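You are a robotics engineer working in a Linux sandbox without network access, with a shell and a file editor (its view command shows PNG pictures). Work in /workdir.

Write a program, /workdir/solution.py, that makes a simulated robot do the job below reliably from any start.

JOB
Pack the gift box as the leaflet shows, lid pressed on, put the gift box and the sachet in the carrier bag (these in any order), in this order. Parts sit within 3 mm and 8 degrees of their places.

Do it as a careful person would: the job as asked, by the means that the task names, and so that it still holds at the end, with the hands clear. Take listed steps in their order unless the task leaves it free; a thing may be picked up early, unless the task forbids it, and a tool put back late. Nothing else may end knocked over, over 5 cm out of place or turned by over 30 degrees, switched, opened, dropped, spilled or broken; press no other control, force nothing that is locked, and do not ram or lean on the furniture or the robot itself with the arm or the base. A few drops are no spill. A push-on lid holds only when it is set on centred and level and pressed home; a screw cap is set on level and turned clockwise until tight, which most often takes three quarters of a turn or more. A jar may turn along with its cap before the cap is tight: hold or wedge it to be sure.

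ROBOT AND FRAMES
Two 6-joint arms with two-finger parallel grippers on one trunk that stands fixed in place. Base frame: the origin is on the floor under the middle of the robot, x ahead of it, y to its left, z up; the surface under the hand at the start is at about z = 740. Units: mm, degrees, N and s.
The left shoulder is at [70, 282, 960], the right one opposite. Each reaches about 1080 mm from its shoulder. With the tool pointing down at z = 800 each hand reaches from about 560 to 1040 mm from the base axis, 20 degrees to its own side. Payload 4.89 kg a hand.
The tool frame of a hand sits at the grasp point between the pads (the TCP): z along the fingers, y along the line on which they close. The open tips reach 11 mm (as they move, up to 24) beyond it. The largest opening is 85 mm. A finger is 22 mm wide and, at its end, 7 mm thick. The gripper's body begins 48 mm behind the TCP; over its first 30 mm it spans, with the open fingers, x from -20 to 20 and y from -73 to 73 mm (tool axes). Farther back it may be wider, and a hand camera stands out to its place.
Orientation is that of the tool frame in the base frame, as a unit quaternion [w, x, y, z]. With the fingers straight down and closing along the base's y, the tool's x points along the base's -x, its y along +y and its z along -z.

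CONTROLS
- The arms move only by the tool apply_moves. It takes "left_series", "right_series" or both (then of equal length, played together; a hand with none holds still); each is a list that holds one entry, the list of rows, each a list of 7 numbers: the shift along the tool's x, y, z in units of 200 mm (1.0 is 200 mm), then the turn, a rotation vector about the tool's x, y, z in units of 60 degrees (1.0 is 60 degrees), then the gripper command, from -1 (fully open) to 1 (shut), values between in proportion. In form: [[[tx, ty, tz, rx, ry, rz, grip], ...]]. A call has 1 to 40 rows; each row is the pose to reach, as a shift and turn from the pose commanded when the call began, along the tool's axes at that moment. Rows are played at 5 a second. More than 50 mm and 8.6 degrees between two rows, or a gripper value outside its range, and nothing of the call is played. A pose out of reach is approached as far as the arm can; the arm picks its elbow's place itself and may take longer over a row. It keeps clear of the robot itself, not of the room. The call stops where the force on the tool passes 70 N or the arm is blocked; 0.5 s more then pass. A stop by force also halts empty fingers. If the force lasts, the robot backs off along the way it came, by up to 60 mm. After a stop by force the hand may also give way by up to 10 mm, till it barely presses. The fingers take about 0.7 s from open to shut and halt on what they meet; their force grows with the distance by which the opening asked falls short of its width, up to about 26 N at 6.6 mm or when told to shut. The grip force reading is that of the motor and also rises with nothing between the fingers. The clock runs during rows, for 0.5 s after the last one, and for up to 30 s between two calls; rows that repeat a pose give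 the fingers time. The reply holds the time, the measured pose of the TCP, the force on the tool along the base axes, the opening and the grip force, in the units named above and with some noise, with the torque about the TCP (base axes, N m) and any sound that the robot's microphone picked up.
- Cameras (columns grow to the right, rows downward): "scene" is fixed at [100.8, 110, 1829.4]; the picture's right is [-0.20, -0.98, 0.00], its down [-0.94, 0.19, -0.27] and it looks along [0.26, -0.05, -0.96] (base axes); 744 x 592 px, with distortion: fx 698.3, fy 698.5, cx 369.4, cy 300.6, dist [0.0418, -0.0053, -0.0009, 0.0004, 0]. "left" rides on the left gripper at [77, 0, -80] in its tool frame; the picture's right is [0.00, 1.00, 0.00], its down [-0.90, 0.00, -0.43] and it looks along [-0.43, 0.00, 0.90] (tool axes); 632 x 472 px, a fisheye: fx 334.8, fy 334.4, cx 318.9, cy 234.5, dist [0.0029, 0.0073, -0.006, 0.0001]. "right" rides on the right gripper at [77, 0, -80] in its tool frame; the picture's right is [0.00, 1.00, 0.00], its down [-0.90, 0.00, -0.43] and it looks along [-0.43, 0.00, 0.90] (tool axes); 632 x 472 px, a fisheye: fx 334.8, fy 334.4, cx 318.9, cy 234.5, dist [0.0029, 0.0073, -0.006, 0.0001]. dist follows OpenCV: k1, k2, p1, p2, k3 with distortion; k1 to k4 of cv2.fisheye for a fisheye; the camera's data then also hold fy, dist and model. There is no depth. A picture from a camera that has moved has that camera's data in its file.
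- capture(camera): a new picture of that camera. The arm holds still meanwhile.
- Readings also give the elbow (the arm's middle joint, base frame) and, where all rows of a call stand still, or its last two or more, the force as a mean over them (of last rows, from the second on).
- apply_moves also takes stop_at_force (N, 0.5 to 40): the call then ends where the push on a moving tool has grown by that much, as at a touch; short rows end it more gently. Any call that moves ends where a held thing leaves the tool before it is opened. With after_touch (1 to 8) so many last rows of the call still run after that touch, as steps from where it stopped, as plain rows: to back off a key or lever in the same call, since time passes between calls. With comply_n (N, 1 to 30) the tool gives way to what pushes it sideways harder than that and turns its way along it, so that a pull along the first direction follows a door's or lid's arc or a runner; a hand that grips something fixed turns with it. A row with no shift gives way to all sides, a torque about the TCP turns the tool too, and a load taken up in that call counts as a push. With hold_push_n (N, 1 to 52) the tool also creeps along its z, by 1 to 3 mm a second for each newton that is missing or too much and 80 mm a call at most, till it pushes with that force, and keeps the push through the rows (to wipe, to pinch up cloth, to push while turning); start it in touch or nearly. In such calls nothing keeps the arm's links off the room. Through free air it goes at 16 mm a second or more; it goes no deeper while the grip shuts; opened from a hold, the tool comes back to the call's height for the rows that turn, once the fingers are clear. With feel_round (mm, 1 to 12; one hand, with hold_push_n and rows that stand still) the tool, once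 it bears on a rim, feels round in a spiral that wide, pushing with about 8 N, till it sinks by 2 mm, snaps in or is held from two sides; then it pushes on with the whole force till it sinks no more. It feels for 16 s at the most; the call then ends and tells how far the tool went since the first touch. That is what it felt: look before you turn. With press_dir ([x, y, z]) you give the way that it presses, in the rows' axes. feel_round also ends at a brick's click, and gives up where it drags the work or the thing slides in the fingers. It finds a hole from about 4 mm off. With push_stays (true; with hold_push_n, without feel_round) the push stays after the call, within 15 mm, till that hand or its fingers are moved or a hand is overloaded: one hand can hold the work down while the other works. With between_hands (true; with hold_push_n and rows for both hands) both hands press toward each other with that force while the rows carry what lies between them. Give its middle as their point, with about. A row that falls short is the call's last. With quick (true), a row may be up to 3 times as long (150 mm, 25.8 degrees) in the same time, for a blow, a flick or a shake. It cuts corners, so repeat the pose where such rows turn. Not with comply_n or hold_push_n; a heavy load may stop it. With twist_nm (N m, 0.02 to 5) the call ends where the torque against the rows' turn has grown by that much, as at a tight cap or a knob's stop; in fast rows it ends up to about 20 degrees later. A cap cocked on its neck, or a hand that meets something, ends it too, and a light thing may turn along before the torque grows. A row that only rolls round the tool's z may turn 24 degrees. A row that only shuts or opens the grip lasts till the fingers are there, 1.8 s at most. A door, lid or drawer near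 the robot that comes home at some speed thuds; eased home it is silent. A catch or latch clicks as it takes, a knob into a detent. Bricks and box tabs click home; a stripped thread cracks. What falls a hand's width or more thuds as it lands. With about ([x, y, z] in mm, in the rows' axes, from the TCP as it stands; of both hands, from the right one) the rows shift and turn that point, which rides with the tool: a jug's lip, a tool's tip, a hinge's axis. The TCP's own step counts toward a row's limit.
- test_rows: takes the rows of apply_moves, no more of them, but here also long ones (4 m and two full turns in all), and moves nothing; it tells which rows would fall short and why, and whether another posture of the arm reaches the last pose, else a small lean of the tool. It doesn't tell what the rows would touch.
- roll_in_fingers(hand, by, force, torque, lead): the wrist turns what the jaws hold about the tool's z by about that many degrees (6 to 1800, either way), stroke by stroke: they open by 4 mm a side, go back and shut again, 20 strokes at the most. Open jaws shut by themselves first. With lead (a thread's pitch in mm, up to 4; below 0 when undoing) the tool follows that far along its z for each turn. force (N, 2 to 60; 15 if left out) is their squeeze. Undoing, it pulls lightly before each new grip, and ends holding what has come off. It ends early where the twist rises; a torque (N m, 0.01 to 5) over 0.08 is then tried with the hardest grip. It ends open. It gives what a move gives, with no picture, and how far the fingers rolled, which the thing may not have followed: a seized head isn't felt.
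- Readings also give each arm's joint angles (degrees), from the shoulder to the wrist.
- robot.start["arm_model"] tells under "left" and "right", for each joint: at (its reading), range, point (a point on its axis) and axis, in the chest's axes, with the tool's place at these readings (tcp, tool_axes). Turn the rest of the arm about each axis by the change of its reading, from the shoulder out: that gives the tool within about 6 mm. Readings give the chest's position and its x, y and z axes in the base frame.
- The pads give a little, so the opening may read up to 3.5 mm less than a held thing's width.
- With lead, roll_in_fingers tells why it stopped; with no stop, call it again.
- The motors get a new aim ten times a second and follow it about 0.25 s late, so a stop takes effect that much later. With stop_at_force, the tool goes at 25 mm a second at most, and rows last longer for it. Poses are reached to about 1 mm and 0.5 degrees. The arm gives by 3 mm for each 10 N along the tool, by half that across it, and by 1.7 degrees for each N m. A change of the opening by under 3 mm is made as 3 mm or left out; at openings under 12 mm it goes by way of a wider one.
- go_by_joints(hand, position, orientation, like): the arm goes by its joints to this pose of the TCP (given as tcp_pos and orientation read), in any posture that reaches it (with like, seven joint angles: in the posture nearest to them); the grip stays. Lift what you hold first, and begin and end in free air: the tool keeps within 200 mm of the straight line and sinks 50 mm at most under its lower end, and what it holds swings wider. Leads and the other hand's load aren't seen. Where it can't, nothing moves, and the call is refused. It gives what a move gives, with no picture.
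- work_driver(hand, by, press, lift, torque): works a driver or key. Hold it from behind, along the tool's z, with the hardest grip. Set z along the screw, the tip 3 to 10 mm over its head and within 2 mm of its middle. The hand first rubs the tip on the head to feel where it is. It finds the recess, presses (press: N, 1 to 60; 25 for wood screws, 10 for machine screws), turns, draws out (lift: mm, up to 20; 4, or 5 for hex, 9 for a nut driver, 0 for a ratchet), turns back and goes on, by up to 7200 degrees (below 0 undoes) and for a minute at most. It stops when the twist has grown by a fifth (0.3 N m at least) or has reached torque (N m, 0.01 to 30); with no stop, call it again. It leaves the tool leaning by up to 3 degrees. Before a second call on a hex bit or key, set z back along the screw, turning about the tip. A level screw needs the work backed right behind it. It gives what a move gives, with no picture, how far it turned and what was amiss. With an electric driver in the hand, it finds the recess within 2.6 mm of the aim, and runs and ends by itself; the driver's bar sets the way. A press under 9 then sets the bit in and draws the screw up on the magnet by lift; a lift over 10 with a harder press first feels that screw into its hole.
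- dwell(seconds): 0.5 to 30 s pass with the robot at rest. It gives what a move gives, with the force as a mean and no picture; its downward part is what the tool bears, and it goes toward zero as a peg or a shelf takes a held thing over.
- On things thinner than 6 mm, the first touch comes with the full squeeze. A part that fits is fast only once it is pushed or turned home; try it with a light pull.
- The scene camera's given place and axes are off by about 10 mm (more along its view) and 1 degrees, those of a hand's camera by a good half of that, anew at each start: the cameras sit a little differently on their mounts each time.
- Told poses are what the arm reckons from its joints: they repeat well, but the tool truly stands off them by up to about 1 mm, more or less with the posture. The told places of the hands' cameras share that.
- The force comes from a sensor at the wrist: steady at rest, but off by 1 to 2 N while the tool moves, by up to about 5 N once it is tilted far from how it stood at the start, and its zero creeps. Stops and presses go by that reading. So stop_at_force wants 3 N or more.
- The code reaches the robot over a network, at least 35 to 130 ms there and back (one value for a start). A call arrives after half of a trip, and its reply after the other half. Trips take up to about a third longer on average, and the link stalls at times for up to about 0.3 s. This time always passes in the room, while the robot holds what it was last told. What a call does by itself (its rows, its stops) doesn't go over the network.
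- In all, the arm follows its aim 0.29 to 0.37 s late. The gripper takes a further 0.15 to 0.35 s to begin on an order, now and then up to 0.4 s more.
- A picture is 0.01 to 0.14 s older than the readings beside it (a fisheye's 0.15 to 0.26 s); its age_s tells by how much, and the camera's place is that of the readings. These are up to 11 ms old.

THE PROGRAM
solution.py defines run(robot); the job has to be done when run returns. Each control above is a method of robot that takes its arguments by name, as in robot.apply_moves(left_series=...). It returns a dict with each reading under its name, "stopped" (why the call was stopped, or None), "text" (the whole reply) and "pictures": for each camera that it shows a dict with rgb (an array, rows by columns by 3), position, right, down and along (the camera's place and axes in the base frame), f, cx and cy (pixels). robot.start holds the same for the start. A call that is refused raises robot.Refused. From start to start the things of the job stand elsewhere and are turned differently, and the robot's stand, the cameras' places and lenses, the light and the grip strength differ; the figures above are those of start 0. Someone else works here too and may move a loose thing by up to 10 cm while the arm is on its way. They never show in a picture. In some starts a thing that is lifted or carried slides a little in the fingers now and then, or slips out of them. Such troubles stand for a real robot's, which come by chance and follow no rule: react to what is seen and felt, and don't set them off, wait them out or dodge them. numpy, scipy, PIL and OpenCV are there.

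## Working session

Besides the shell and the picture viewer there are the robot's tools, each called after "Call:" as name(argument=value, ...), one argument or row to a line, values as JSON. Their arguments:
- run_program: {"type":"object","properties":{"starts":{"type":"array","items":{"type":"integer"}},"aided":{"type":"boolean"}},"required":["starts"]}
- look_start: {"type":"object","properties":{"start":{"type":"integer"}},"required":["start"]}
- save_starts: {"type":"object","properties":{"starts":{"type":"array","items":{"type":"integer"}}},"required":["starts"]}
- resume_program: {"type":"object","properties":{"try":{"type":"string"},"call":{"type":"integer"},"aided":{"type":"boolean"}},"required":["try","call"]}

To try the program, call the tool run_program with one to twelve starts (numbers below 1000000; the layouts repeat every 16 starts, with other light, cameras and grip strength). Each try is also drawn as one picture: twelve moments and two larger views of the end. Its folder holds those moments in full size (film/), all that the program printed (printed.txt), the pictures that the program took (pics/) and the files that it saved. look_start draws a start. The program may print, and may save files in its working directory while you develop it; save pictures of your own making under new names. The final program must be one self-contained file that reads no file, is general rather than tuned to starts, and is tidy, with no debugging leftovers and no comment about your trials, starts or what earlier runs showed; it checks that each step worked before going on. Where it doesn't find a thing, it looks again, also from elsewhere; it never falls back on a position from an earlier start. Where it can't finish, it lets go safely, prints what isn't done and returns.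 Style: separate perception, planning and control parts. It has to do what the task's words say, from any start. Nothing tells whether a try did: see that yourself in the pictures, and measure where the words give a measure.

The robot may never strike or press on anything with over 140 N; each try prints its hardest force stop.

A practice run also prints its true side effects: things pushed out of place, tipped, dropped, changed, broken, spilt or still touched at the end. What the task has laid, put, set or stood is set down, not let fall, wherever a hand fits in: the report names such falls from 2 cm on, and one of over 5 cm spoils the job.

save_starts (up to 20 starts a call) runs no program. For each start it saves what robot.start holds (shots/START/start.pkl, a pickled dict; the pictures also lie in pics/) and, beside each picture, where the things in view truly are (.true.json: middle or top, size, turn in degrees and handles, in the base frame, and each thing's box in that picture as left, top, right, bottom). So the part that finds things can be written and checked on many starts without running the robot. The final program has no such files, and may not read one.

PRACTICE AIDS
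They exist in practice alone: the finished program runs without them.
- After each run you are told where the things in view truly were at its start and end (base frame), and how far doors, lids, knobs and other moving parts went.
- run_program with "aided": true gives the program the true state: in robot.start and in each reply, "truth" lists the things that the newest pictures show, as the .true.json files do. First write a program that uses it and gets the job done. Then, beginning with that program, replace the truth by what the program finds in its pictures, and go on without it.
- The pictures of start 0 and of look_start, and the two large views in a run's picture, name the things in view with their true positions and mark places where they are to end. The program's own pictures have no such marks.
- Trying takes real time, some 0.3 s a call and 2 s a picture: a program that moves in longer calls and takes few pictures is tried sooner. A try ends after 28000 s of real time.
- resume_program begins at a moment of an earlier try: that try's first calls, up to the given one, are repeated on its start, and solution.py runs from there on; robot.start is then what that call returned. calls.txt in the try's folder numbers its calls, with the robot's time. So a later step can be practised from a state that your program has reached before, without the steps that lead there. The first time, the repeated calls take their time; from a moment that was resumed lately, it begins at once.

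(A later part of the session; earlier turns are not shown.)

```bash
cd /workdir && grep ">>>" runs/018_start3/log.txt; echo ------; grep ">>>" runs/018_start12/log.txt; cat dev/x_flat.py; wc -l dev/p*.py dev/dbg.py
```

```text
>>> tag {'name': 'small thank-you tag', 'centre': [430.0, 169.0, 747.0], 'size': [34.0, 2.0, 40.0], 'yaw': 0.0, 'tilt': 90, 'foot_top_z': [746.0, 748.0]}
>>> touch 0 [ 0.6  -0.2  -1.58]
>>> lifted {'name': 'small thank-you tag', 'centre': [430.0, 170.0, 775.0], 'size': [34.0, 2.0, 40.0], 'yaw': 0.0, 'tilt': 90, 'foot_top_z': [774.0, 776.0]} 34.0 1.9
>>> turned {'name': 'small thank-you tag', 'centre': [430.0, 181.0, 861.0], 'size': [34.0, 2.0, 40.0], 'yaw': 0.0, 'tilt': 50, 'foot_top_z': [847.0, 874.0]} 34.0 1.3
>>> tag {'name': 'small thank-you tag', 'centre': [430.0, 170.0, 747.0], 'size': [34.0, 2.0, 40.0], 'yaw': 0.0, 'tilt': 90, 'foot_top_z': [746.0, 748.0]}
>>> touch 30 [ 0.3   0.76 -1.45]
>>> lifted {'name': 'small thank-you tag', 'centre': [430.0, 170.0, 776.0], 'size': [34.0, 2.0, 40.0], 'yaw': 0.0, 'tilt': 90, 'foot_top_z': [775.0, 777.0]} 34.0 1.9
>>> turned {'name': 'small thank-you tag', 'centre': [429.0, 141.0, 844.0], 'size': [34.0, 2.0, 40.0], 'yaw': 0.0, 'tilt': 150, 'foot_top_z': [827.0, 862.0]} 34.0 2.1
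>>> tag {'name': 'small thank-you tag', 'centre': [430.0, 171.0, 747.0], 'size': [34.0, 2.0, 40.0], 'yaw': 0.0, 'tilt': 90, 'foot_top_z': [746.0, 748.0]}
>>> touch -45 [-0.1  -0.45 -1.01]
>>> lifted {'name': 'small thank-you tag', 'centre': [430.0, 171.0, 776.0], 'size': [34.0, 2.0, 40.0], 'yaw': 0.0, 'tilt': 90, 'foot_top_z': [775.0, 777.0]} 34.0 2.0
>>> turned {'name': 'small thank-you tag', 'centre': [431.0, 217.0, 846.0], 'size': [34.0, 2.0, 40.0], 'yaw': 0.0, 'tilt': 1, 'foot_top_z': [826.0, 866.0]} 34.0 2.9
>>> tag {'name': 'small thank-you tag', 'centre': [430.0, 171.0, 747.0], 'size': [34.0, 2.0, 40.0], 'yaw': 0.0, 'tilt': 90, 'foot_top_z': [746.0, 748.0]}
>>> touch 30 [-0.3  -0.14 -1.15]
>>> lifted {'name': 'small thank-you tag', 'centre': [429.0, 171.0, 776.0], 'size': [34.0, 2.0, 40.0], 'yaw': 1.0, 'tilt': 90, 'foot_top_z': [775.0, 777.0]} 34.0 5.9
>>> turned {'name': 'small thank-you tag', 'centre': [430.0, 142.0, 844.0], 'size': [34.0, 2.0, 40.0], 'yaw': 0.0, 'tilt': 150, 'foot_top_z': [826.0, 862.0]} 34.0 5.6
>>> tag {'name': 'small thank-you tag', 'centre': [429.0, 172.0, 747.0], 'size': [34.0, 2.0, 40.0], 'yaw': 1.0, 'tilt': 90, 'foot_top_z': [746.0, 748.0]}
>>> touch -30 [ 0.38  0.14 -1.45]
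>>> lifted {'name': 'small thank-you tag', 'centre': [429.0, 172.0, 776.0], 'size': [34.0, 2.0, 40.0], 'yaw': 1.0, 'tilt': 90, 'foot_top_z': [775.0, 777.0]} 34.0 1.5
>>> turned {'name': 'small thank-you tag', 'centre': [429.0, 201.0, 844.0], 'size': [34.0, 2.0, 40.0], 'yaw': 1.0, 'tilt': 30, 'foot_top_z': [826.0, 862.0]} 34.0 1.1
>>> tag {'name': 'small thank-you tag', 'centre': [430.0, 172.0, 747.0], 'size': [34.0, 2.0, 40.0], 'yaw': 1.0, 'tilt': 90, 'foot_top_z': [746.0, 748.0]}
>>> touch 0 [ 0.36 -0.5  -1.58]
>>> lifted {'name': 'small thank-you tag', 'centre': [430.0, 172.0, 776.0], 'size': [34.0, 2.0, 40.0], 'yaw': 2.0, 'tilt': 90, 'foot_top_z': [775.0, 777.0]} 34.0 21.8
>>> turned {'name': 'small thank-you tag', 'centre': [430.0, 183.0, 860.0], 'size': [34.0, 2.0, 40.0], 'yaw': 1.0, 'tilt': 50, 'foot_top_z': [847.0, 874.0]} 34.0 21.8
------
>>> tag {'name': 'small thank-you tag', 'centre': [445.0, 172.0, 747.0], 'size': [34.0, 2.0, 40.0], 'yaw': 0.0, 'tilt': 90, 'foot_top_z': [746.0, 748.0]}
>>> touch 0 [-0.5  -0.2  -1.58]
>>> lifted {'name': 'small thank-you tag', 'centre': [445.0, 172.0, 776.0], 'size': [34.0, 2.0, 40.0], 'yaw': 0.0, 'tilt': 90, 'foot_top_z': [775.0, 777.0]} 33.9 2.3
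>>> turned {'name': 'small thank-you tag', 'centre': [445.0, 183.0, 860.0], 'size': [34.0, 2.0, 40.0], 'yaw': -1.0, 'tilt': 50, 'foot_top_z': [846.0, 874.0]} 33.9 1.7
>>> tag {'name': 'small thank-you tag', 'centre': [445.0, 172.0, 747.0], 'size': [34.0, 2.0, 40.0], 'yaw': 0.0, 'tilt': 90, 'foot_top_z': [746.0, 748.0]}
>>> touch 30 [-0.4  -0.54 -1.25]
>>> lifted {'name': 'small thank-you tag', 'centre': [445.0, 172.0, 776.0], 'size': [34.0, 2.0, 40.0], 'yaw': -1.0, 'tilt': 90, 'foot_top_z': [775.0, 777.0]} 33.9 1.6
>>> turned {'name': 'small thank-you tag', 'centre': [445.0, 143.0, 844.0], 'size': [34.0, 2.0, 40.0], 'yaw': 0.0, 'tilt': 150, 'foot_top_z': [826.0, 862.0]} 33.9 1.3
>>> tag {'name': 'small thank-you tag', 'centre': [445.0, 173.0, 747.0], 'size': [34.0, 2.0, 40.0], 'yaw': 0.0, 'tilt': 90, 'foot_top_z': [746.0, 748.0]}
>>> touch -45 [-0.4  -0.15 -0.91]
>>> lifted {'name': 'small thank-you tag', 'centre': [446.0, 172.0, 776.0], 'size': [34.0, 2.0, 40.0], 'yaw': 0.0, 'tilt': 90, 'foot_top_z': [775.0, 777.0]} 33.9 7.7
>>> turned {'name': 'small thank-you tag', 'centre': [445.0, 219.0, 846.0], 'size': [34.0, 2.0, 40.0], 'yaw': 0.0, 'tilt': 1, 'foot_top_z': [826.0, 866.0]} 33.9 7.8
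>>> tag {'name': 'small thank-you tag', 'centre': [445.0, 172.0, 747.0], 'size': [34.0, 2.0, 40.0], 'yaw': 0.0, 'tilt': 90, 'foot_top_z': [746.0, 748.0]}
>>> touch 30 [ 0.3  -0.74 -1.35]
>>> lifted {'name': 'small thank-you tag', 'centre': [445.0, 173.0, 776.0], 'size': [34.0, 2.0, 40.0], 'yaw': 0.0, 'tilt': 90, 'foot_top_z': [775.0, 777.0]} 33.9 13.7
>>> turned {'name': 'small thank-you tag', 'centre': [445.0, 143.0, 843.0], 'size': [34.0, 2.0, 40.0], 'yaw': 0.0, 'tilt': 150, 'foot_top_z': [825.0, 861.0]} 33.9 13.5
>>> tag {'name': 'small thank-you tag', 'centre': [445.0, 173.0, 747.0], 'size': [34.0, 2.0, 40.0], 'yaw': 0.0, 'tilt': 90, 'foot_top_z': [746.0, 748.0]}
>>> touch -30 [ 0.4   0.44 -0.95]
>>> lifted {'name': 'small thank-you tag', 'centre': [445.0, 173.0, 776.0], 'size': [34.0, 2.0, 40.0], 'yaw': -1.0, 'tilt': 90, 'foot_top_z': [775.0, 777.0]} 33.9 2.7
>>> turned {'name': 'small thank-you tag', 'centre': [445.0, 203.0, 844.0], 'size': [34.0, 2.0, 40.0], 'yaw': 0.0, 'tilt': 29, 'foot_top_z': [826.0, 862.0]} 33.9 2.8
>>> tag {'name': 'small thank-you tag', 'centre': [445.0, 175.0, 747.0], 'size': [34.0, 2.0, 40.0], 'yaw': -1.0, 'tilt': 90, 'foot_top_z': [746.0, 748.0]}
>>> touch 0 [-0.64  0.1  -1.18]
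>>> lifted {'name': 'small thank-you tag', 'centre': [445.0, 174.0, 775.0], 'size': [34.0, 2.0, 40.0], 'yaw': -1.0, 'tilt': 90, 'foot_top_z': [774.0, 776.0]} 33.9 39.6
>>> turned {'name': 'small thank-you tag', 'centre': [445.0, 163.0, 860.0], 'size': [34.0, 2.0, 40.0], 'yaw': -1.0, 'tilt': 130, 'foot_top_z': [847.0, 874.0]} 33.6 39.5

def run(robot):
    world = World(); sk = Skills(robot, world)
    sk.leave_start()
    hand = sk.hands['left']
    hand.glide(tool_down((360, 150, 1000), -90, 15), 45); hand.look()
    t = _TRUE['tag']; c = np.array(t['centre'])
    hand.fingers(16)
    A = pose(c) @ turn(Z, t['yaw']) @ SEATING_GRASPS['tag'][0].T
    if abs(wrap(lean_and_yaw(A)[1] + 90)) > 90: A = A @ turn(Z, 180)
    hand.glide(shift(z=70) @ A, 40); hand.glide(shift(z=20) @ A); hand.feel(A, 5); hand.fingers(0)
    hand.glide(shift(z=60) @ A); hand.look()
    others = [np.array(v['centre'][:2]) for k, v in _TRUE.items() if k not in ('tag', 'mat')]
    m = np.array(_TRUE['mat']['centre'][:2])
    spot = max((m + (x, y) for x in range(-80, 81, 10) for y in range(60, 220, 10)), key=lambda p: min(np.linalg.norm(p - o) for o in others + [c[:2]]))
    B = tool_down((*spot, A[2, 3] + 12), 0) @ turn(X, 35)
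    hand.glide(shift(z=50) @ B, 30); hand.glide(B); hand.fingers(30); hand.glide(shift(z=70) @ B)
    hand.glide(tool_down((*spot, 860), 0)); hand.look()
    for lean, squeeze in ((0, 33), (30, 33), (-45, 32.5), (30, 31), (-30, 33), (0, 0)):
        t = _TRUE['tag']; c = np.array(t['centre']); LOG('>>> tag', t)
        yaw = wrap(t['yaw'] + 90, 180)
        R = tool_down((0, 0, 0), yaw, lean)
        along = turn(Z, yaw)[:3, 0]
        corner = np.array([0, 0, tip_reach(34)]) + (11 * np.sign(-R[2, 0]) * X if lean else 0)
        spot = np.array([c[0], c[1], 746.0]) + along * 14 * (np.sign(lean) or 1)
        A = shift(*(spot - R[:3, :3] @ corner)) @ R
        hand.fingers(44)
        hand.glide(shift(z=70) @ A, 30); hand.look()
        hand.glide(shift(z=10) @ A); hand.look()
        hand.feel(shift(z=-6) @ A, 3.5)
        LOG('>>> touch', lean, hand.T[:3, 3] - A[:3, 3])
        try:
            hand.fingers(squeeze)
            hand.borne()
            hand.glide(shift(z=30) @ hand.T, 10); hand.look()
            LOG('>>> lifted', _TRUE['tag'], hand.opening, hand.squeeze)
            if hand.squeeze > 0.7:
                B = hand.T
                hand.glide(shift(z=70) @ B); hand.glide(pose(hand.T[:3, 3]) @ tool_down((0, 0, 0), yaw, -lean or 40)); hand.look()
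                LOG('>>> turned', _TRUE['tag'], hand.opening, hand.squeeze)
                hand.glide(shift(z=70) @ B); hand.glide(shift(z=-20) @ B)
                hand.feel(shift(z=-35) @ B, 3)
        except Trouble as e: LOG('>>>', e)
        try:
            hand.fingers(44)
            hand.glide(shift(z=70) @ hand.T); hand.look()
        except Trouble as e: LOG('>>>', e)
  175 dev/p0_head.py
  280 dev/p1_models.py
  229 dev/p2_view.py
  154 dev/p3_search.py
  152 dev/p4_world.py
  301 dev/p5_plan.py
  306 dev/p6_control.py
  322 dev/p7_job.py
   46 dev/dbg.py
 1965 total
```

```bash
cd /workdir && cat dev/p0_*.py dev/p1_*.py
```

```text
"""Packs the gift box as its leaflet shows and puts the box and the sachet into the carrier bag.

The file has five parts: geometry, models of the things, perception, planning, control, and the
job that strings them together. Units are mm, degrees and N; a pose is a 4 x 4 matrix.
"""
import collections
import contextlib
import functools
import itertools
from dataclasses import dataclass, field

import cv2
import numpy as np
from scipy import ndimage
from scipy.spatial import ConvexHull
from scipy.spatial.transform import Rotation


class Trouble(Exception):
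    """A step did not work out; the job looks again and tries once more."""


class NoWay(Trouble):
    """The hand has no free way to a pose."""


# ======================================================================================
# Geometry
# ======================================================================================

X, Y, Z = np.eye(3)


def unit(v):
    v = np.asarray(v, float)
    return v / (np.linalg.norm(v, axis=-1, keepdims=True) + 1e-12)


def pose(p=(0, 0, 0), R=np.eye(3)):
    T = np.eye(4)
    T[:3, :3], T[:3, 3] = R, p
    return T


def shift(x=0.0, y=0.0, z=0.0):
    return pose((x, y, z))


def turn(axis, degrees):
    """A pure rotation about an axis through the origin."""
    return pose(R=cv2.Rodrigues(unit(axis) * np.radians(degrees))[0])


def twist(v):
    """The pose for three shifts and a rotation vector."""
    return pose(v[:3], cv2.Rodrigues(np.radians(np.asarray(v[3:6], float)))[0])


def rotation_vector(R):
    return Rotation.from_matrix(R[:3, :3]).as_rotvec(degrees=True)


def inverse(T):
    return pose(-T[:3, :3].T @ T[:3, 3], T[:3, :3].T)


def carry(T, points):
    return np.asarray(points, float) @ T[:3, :3].T + T[:3, 3]


def angle(a, b):
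    return float(np.degrees(np.arccos(np.clip(unit(a) @ unit(b), -1, 1))))


def wrap(degrees, period=360):
    return (degrees + period / 2) % period - period / 2


def heading(v):
    return float(np.degrees(np.arctan2(v[1], v[0])))


def apart(A, B):
    """Distance and angle between two poses."""
    return (float(np.linalg.norm(A[:3, 3] - B[:3, 3])),
            float(np.linalg.norm(rotation_vector(A[:3, :3].T @ B[:3, :3]))))


def raising(up):
    """The shortest turn that points the given direction upward."""
    return turn(np.cross(up, Z) + 1e-9 * X, angle(up, Z))


def levelled(T):
    return pose(T[:3, 3], raising(T[:3, 2])[:3, :3] @ T[:3, :3])


def tool_down(p, yaw=0.0, pitch=0.0):
    """A tool pose with the fingers down; at yaw 0 the camera is on the robot's side."""
    return pose(p) @ turn(Z, yaw) @ turn(Y, 180 + pitch)


def lean_and_yaw(T):
    """A tool's orientation as its lean from straight down (a rotation vector) and its yaw."""
    lean = unit(np.cross(-Z, T[:3, 2])) * angle(-Z, T[:3, 2])
    return lean, heading(-(twist([0, 0, 0, *-lean]) @ T)[:3, 0])


def orientation_path(start, end, spin=None):
    """Orientations between two tool poses as a function of 0..1, and the degrees on the way.

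    Of the two ways round the vertical, the one nearer to spin is taken.
    """
    (lean0, yaw0), (lean1, yaw1) = lean_and_yaw(start), lean_and_yaw(end)
    yawing = (spin or 0) + wrap(yaw1 - yaw0 - (spin or 0))

    def between(s):
        return (twist([0, 0, 0, *(lean0 + s * (lean1 - lean0))]) @ tool_down((0, 0, 0), yaw0 + s * yawing))[:3, :3]

    return between, abs(yawing) + np.linalg.norm(lean1 - lean0)


@dataclass
class Block:
    """An oriented cuboid, or a cylinder about its z: it hides things and is in a hand's way."""
    T: np.ndarray
    half: np.ndarray
    round: bool = False

    def moved(self, T):
        return Block(T @ self.T, self.half, self.round)

    def distance(self, points):
        """Signed distance of points from the block."""
        q = np.abs((points - self.T[:3, 3]) @ self.T[:3, :3])
        if self.round:
            q = np.stack([np.hypot(q[..., 0], q[..., 1]), q[..., 2]], -1) - self.half[1:]
        else:
            q = q - self.half
        return np.linalg.norm(np.maximum(q, 0), axis=-1) + np.minimum(q.max(axis=-1), 0)

    def entry(self, eye, ways, margin):
        """After how many of its lengths each way from the eye meets the block, or infinity."""
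        origin = (eye - self.T[:3, 3]) @ self.T[:3, :3]
        ways = ways @ self.T[:3, :3] + 1e-9
        a, b = (-self.half - margin - origin) / ways, (self.half + margin - origin) / ways
        enter, leave = np.minimum(a, b), np.maximum(a, b)
        if self.round:
            square = ways[..., 0] ** 2 + ways[..., 1] ** 2
            nearest = -(ways[..., :2] @ origin[:2]) / square
            chord = nearest ** 2 + ((self.half[0] + margin) ** 2 - origin[:2] @ origin[:2]) / square
            chord = np.sqrt(np.maximum(chord, 0))[..., None]
            enter[..., :2], leave[..., :2] = nearest[..., None] - chord, nearest[..., None] + chord
        enter, leave = enter.max(axis=-1), leave.min(axis=-1)
        return np.where((enter < leave) & (leave > 0), enter, np.inf)

    def skin(self, step):
        """Points all over the surface."""
        axes = [np.linspace(-h, h, int(np.ceil(2 * h / step)) + 1) for h in self.half]
        grid = np.stack(np.meshgrid(*axes), -1).reshape(-1, 3)
        grid = grid[np.isclose(np.abs(grid), self.half).any(axis=1)]
        if self.round:
            grid[:, :2] /= np.maximum(1, np.linalg.norm(grid[:, :2], axis=1) / self.half[0])[:, None]
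        return carry(self.T, grid)


def rod(a, b, radius):
    """A cylinder between two points."""
    return Block(pose((a + b) / 2) @ inverse(raising(b - a)), np.array([radius, radius, np.linalg.norm(b - a) / 2]), True)


def block(low, high):
    low, high = np.asarray(low, float), np.asarray(high, float)
    return Block(pose((low + high) / 2), np.abs(high - low) / 2)


# ======================================================================================
# Models: the gripper and the things of the job
# ======================================================================================

CAMERA_MOUNT = shift(76.9, 0, -79.85) @ turn(Y, -25.46) @ turn(Z, 90)
WIDEST = 85.0


def tip_reach(opening):
    """How far the finger tips stand beyond the TCP; they swing forward as they shut."""
    return float(np.sqrt(57.5 ** 2 - (opening / 2 - 5.7) ** 2) - 33.0)


def bar(a, b, half_x, half_thickness):
    """A link of the finger mechanism between two points given as (y, z)."""
    a, b = np.array([0, *a], float), np.array([0, *b], float)
    along = unit(b - a)
    frame = pose((a + b) / 2, np.column_stack([X, np.cross(along, X), along]))
    return Block(frame, np.array([half_x, half_thickness, np.linalg.norm(b - a) / 2 + half_thickness]))


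def finger_blocks(opening):
    """The two fingers and their links in the tool frame, the pads first."""
    y, tip = opening / 2, tip_reach(opening)
    inner, outer = (y + 7.5, tip - 44.5), (y + 25.5, tip - 51.0)
    knuckle = (62.0 - max(0.0, 44.0 - opening) * 0.14, -66.0 - opening * 0.25)
    parts = [block((-11, y, tip - 38), (11, y + 7.5, tip)),
             block((-7, y + 7.5, tip - 38), (7, y + 14, tip - 11)),
             bar(inner, outer, 13.5, 6.5), bar(inner, (13.2, -77.5), 19.5, 6.5), bar(outer, knuckle, 13.5, 6.5),
             bar(knuckle, (30.6, -83.5), 13.5, 6.5)]
    return [side for part in parts for side in (part, part.moved(turn(Z, 180)))]


PALM = [block((-30, -38, -92), (30, 38, -64)), block((-40, -40, -190), (40, 40, -92))]
CAMERA_HOUSING = [Block(CAMERA_MOUNT @ shift(z=-16), np.full(3, 18.0)), block((40, -12, -135), (85, 12, -105))]

# Colour keys: weights on white-balanced RGB that are higher on a thing than around it.
GOLD_KEY = np.array([0.6, 0.4, -1.0])
PINK_KEY = np.array([1.0, -1.0, 0.0])
COPPER_KEY = np.array([1.0, -0.5, -1.0])
GREEN_KEY = np.array([-0.4, 1.0, -0.6])
WHITE_KEY = np.array([0.0, 0.0, 0.6])
DARK_KEY = np.array([-0.2, -0.2, -0.2])
NO_KEY = np.zeros(3)

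COLOURS = ["gold", "pink", "green", "brown", "copper", "white", "dark", "mat"]
OUTLINE, CORNER, MARK = 0, 1, 2


class Shape:
    """A rigid thing: sample points on its edges and coloured faces, and the room it takes.

    An OUTLINE edge shows only against the background, a CORNER also between two faces in view,
    and a MARK wherever its face is in view. rests lists the directions of the thing that may
    point up, each with the turn about the vertical after which the thing looks the same (0 if round).
    """

    def __init__(self, size, rests):
        self.size, self.rests = np.array(size, float), rests
        self.symmetries = [turn(Z, yaw) for yaw in range(0, 360, rests[0][1] or 15)]
        self.solids = [block(-self.size / 2, self.size / 2)]
        self.blinds = []
        self.edges, self.paints, self.corners = np.zeros((0, 19)), np.zeros((0, 7)), np.zeros((0, 3))

    def line(self, a, b, face1, face2, kind, key=NO_KEY, out=None, step=2.5):
        a, b = np.asarray(a, float), np.asarray(b, float)
        count = max(1, int(np.linalg.norm(b - a) / step))
        out = unit(np.add(face1, face2)) if out is None else out
        rows = [[*(a + (b - a) * (k + 0.5) / count), *unit(b - a), *face1, *face2, *out, *key, kind]
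                for k in range(count)]
        self.edges = np.vstack([self.edges, rows])

    def loop(self, ring, key=NO_KEY, step=2.5):
        """A closed line on a level face; the key is higher inside."""
        for a, b, side in sides_of(ring):
            self.line(a, b, Z, Z, MARK, key, side, step)

    def loft(self, rings, keys, step=2.5, creases=True):
        """A convex body through level rings, from the foot up; one key for each band."""
        rings = np.array(rings, float)
        self.corners = np.vstack([self.corners, *rings])
        after = np.roll(rings, -1, axis=1)
        sides = unit(np.cross(after[1:] - rings[:-1], rings[1:] - after[:-1]))
        bands = [np.tile(-Z, (rings.shape[1], 1)), *sides, np.tile(Z, (rings.shape[1], 1))]
        for level, ring in enumerate(rings):
            key = keys[min(level, len(keys) - 1)]
            for k, point in enumerate(ring):
                edges = [(after[level, k], bands[level][k], bands[level + 1][k])]
                if level < len(sides):
                    edges.append((rings[level + 1, k], sides[level, k - 1], sides[level, k]))
                for end, face1, face2 in edges:
                    kind = CORNER if creases and face1 @ face2 < 0.5 else OUTLINE
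                    self.line(point, end, face1, face2, kind, key, step=step)

    def paint(self, points, normals, colour):
        """Sample points that show the given colour."""
        points = np.asarray(points, float)
        rows = [points, np.broadcast_to(normals, points.shape), np.full((len(points), 1), COLOURS.index(colour))]
        self.paints = np.vstack([self.paints, np.hstack(rows)])

    def paint_cuboid(self, colour, step):
        inner = np.maximum(self.size / 2 - 2.5, 0)
        for axis, sign in itertools.product(range(3), (-1, 1)):
            spans = [np.unique(np.linspace(-h, h, int(2 * h / step) + 3)) for h in inner]
            spans[axis] = [sign * self.size[axis] / 2]
            self.paint(list(itertools.product(*spans)), sign * np.eye(3)[axis], colour)

    def lowest(self, T):
        return float(carry(T, self.corners)[:, 2].min())

    def resting(self, up, yaw, place):
        """The pose of the thing on a level place, with one of its directions pointing up."""
        T = turn(Z, yaw) @ raising(up)
        return pose(place) @ shift(z=-self.lowest(T)) @ T


def rectangle(length, width, z, x=0.0):
    return np.array([[x + a * length / 2, b * width / 2, z] for a, b in ((1, 1), (-1, 1), (-1, -1), (1, -1))])


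def circle(radius, z, x=0.0, count=40):
    t = np.arange(count) * 2 * np.pi / count
    return np.column_stack([x + radius * np.cos(t), radius * np.sin(t), np.full(count, z)])


def sides_of(ring):
    """Start, end and outward normal of each side of a level polygon."""
    return [(a, b, unit(np.cross(b - a, Z))) for a, b in zip(ring, np.roll(ring, -1, axis=0))]


def cuboid_shape(size, key, colour, rests, step, rounding=0.0, creases=True):
    shape = Shape(size, rests)
    length, width, height = shape.size - rounding
    shape.loft([rectangle(length, width, z) for z in (-height / 2, height / 2)], [key], step, creases)
    shape.paint_cuboid(colour, 4 * step)
    return shape


def pot_shape(colour, key):
    """A round pot with a gold cap that bears a disc of the pot's colour."""
    shape = Shape((34, 34, 40), [(Z, 0), (X, 360), (-Z, 0)])
    shape.solids[0].round = True
    cap_foot = 7.2
    shape.loft([circle(15.6, -19.8), circle(17, -18.4), circle(16.95, cap_foot), circle(16.8, 18.6),
                circle(15.6, 19.8)], [key, key, NO_KEY, NO_KEY], 1.5)
    shape.loop(circle(11.55, 20))
    for a, b, side in sides_of(circle(17, cap_foot)):
        shape.line(a, b, side, side, MARK, out=Z)
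    for z in (-16, -9, -2, 3, 10.5, 16):
        shape.paint(circle(17, z, count=12), circle(1, 0, count=12), "gold" if z > cap_foot else colour)
    shape.paint(np.vstack([circle(8, 20, count=10), circle(3.5, 20, count=4)]), Z, colour)
    shape.paint(circle(14.3, 20, count=16), Z, "gold")
    shape.paint(np.vstack([circle(13, -20, count=12), circle(6, -20, count=6)]), -Z, colour)
    return shape


INSERT_SIZE = (175.6, 43.6, 24.0)
WELLS_X = (-65.85, -23.8, 18.3)
POCKET_X, SLOT_X = 54.0, 77.0
INSERT_TOP = 19.0


def add_holes(shape, z):
    for ring in [circle(17.8, z, x) for x in WELLS_X] + [rectangle(17.6, 33.6, z, POCKET_X)]:
        shape.loop(ring)
    shape.loop(rectangle(3.6, 35.6, z, SLOT_X), DARK_KEY / 2)


def insert_shape():
    shape = cuboid_shape(INSERT_SIZE, DARK_KEY, "dark", [(Z, 360), (Y, 360)], 3.0)
    add_holes(shape, INSERT_SIZE[2] / 2)
    return shape


def box_shape(packed=()):
    """The open box, a white neck on a gold foot, with the named parts in their places."""
    shape = Shape((190, 58, 18), [(Z, 360 if packed else 180)])
    shape.corners = shape.solids[0].skin(1e3)
    for length, width, sign in [(183.4, 51.4, 1)] + [(177.2, 45.0, -1)] * (not packed):
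        for a, b, side in sides_of(rectangle(length, width, 9)):
            shape.line(a, b, Z, sign * side, OUTLINE, WHITE_KEY, step=3.0)
    for ring, key in ((rectangle(183.4, 51.4, 1), WHITE_KEY), (rectangle(189.8, 57.6, -8.5), GOLD_KEY)):
        for a, b, side in sides_of(ring):
            shape.line(a, b, side, side, MARK, key, -Z, step=5.0)
    along = np.linspace(-85, 85, 15)
    shape.paint([(x, y, 9) for x in along for y in (-24.2, 24.2)], Z, "white")
    shape.paint([(x, y, 9) for x in (-90.2, 90.2) for y in (-15, -5, 5, 15)], Z, "white")
    if not packed:
        shape.paint([(0.85 * x, y, -5) for x in along for y in (-8, 8)], Z, "gold")
        return shape
    for a, b, side in sides_of(rectangle(*INSERT_SIZE[:2], INSERT_TOP)):
        shape.line(a, b, Z, side, CORNER, DARK_KEY)
    add_holes(shape, INSERT_TOP)
    shape.blinds = [SHAPES[name].solids[0].moved(PLACES[name]) for name in packed]
    shape.solids += shape.blinds
    shape.blinds[0] = shape.blinds[0].moved(shift(z=-1.5))
    top = np.array([(x, y, INSERT_TOP) for x in np.linspace(-84, 84, 25) for y in (-18, -6, 6, 18)])
    for name, solid in zip(packed[1:], shape.blinds[1:]):
        top = top[solid.distance(top) > 3]
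        for row in SHAPES[name].paints[SHAPES[name].paints[:, 5] > 0.9]:
            shape.paint(carry(PLACES[name] @ shift(z=1.5), [row[:3]]), Z, COLOURS[int(row[6])])
    shape.paint(top, Z, "dark")
    return shape


def sachet_shape():
    """A stand-up pouch: a rounded foot that tapers to a flat seam."""
    shape = Shape((82, 34, 95), [(Z, 180), (unit((0, 1, -0.16)), 360)])
    t = (np.arange(28) + 0.5) * 2 * np.pi / 28
    section = np.column_stack([np.sign(f(t)) * np.abs(f(t)) ** 0.55 for f in (np.cos, np.sin)])
    profile = [(-47.5, 35, 15.8), (-35, 37.4, 16.3), (-20, 39, 14.8), (-6, 39.7, 13), (8, 40.2, 9.3), (20, 40.8, 4.5),
               (30, 41, 1.1), (47.5, 41, 1.1)]
    rings = [np.column_stack([section * (a, b), np.full(len(t), z)]) for z, a, b in profile]
    shape.loft(rings, [COPPER_KEY], 3.0, creases=False)
    for lower, upper in zip(rings, rings[1:]):
        middle = ((lower + upper) / 2)[::2]
        shape.paint(middle, unit(middle * (0.2, 1, 0)) + 0.15 * Z, "copper")
    shape.paint(rings[0][::2] * (0.7, 0.6, 1), -Z, "copper")
    shape.solids = [block((-39, -17, -47.5), (39, 17, 5)), block((-41, -9, 5), (41, 9, 47.5))]
    return shape


BAG_RIM, HANDLE_TOP = 62.5, 171.5


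def bag_shape():
    """The open carrier bag, with an upright handle on each long wall."""
    shape = Shape((238, 133, 2 * BAG_RIM), [(Z, 180)])
    shape.loft([rectangle(237, 130, -BAG_RIM), rectangle(238, 133.3, BAG_RIM)], [GOLD_KEY], 5.0, creases=False)
    for z in (-30, 10, 50):
        for a, b, _ in sides_of(rectangle(228, 123, z)):
            shape.paint(np.linspace(a, b, 7)[1:], Z, "gold")
    shape.solids += [block((-55, y - 6, BAG_RIM), (55, y + 6, HANDLE_TOP)) for y in (-66, 66)]
    return shape


def mat_shape():
    shape = Shape((520, 260, 6), [(Z, 180)])
    shape.corners = shape.solids[0].skin(1e3)
    shape.loop(rectangle(520, 260, 3), DARK_KEY, 10.0)
    shape.paint([(x, y, 3) for x in np.linspace(-250, 250, 15) for y in np.linspace(-120, 120, 7)], Z, "mat")
    return shape


def leaflet_shape():
    """The white board with the leaflet, leaning back before a dark wall; its y runs up the page."""
    shape = Shape((420, 301, 4), [(turn(X, -60)[:3, 2], 360)])
    shape.corners = shape.solids[0].skin(1e3)
    shape.solids = [block((-210, -152, -20), (210, 152, 2))]
    shape.loop(rectangle(420, 301, 0), -DARK_KEY, 8.0)
    return shape


SHAPES = {
    "insert": insert_shape(),
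    "face cream": pot_shape("white", NO_KEY),
    "clay mask": pot_shape("green", GREEN_KEY),
    "night cream": pot_shape("brown", DARK_KEY),
    "soap": cuboid_shape((16, 32, 40), PINK_KEY, "pink", [(Z, 180), (X, 180), (Y, 180)], 1.5, rounding=0.6),
    "tag": cuboid_shape((34, 2, 40), WHITE_KEY, "white", [(Z, 180), (Y, 180)], 1.2, creases=False),
    "lid": cuboid_shape((190, 58, 41), GOLD_KEY, "gold", [(Z, 180), (Y, 180)], 3.5, rounding=0.2),
    "box": box_shape(),
    "shut box": cuboid_shape((190, 58, 51), GOLD_KEY, "gold", [(Z, 180), (Y, 180)], 3.5, rounding=0.2),
    "sachet": sachet_shape(),
    "bag": bag_shape(),
    "mat": mat_shape(),
    "leaflet": leaflet_shape(),
}

# What the leaflet shows: the parts in their order, each with its place in the box.
PLACES = {
    "insert": shift(z=7),
    "face cream": shift(WELLS_X[0], 0, 15),
    "clay mask": shift(WELLS_X[1], 0, 15),
    "night cream": shift(WELLS_X[2], 0, 15),
    "soap": shift(POCKET_X, 0, 15),
    "tag": shift(SLOT_X, 0, 15) @ turn(Z, 90),
    "lid": shift(z=21.5),
}
```

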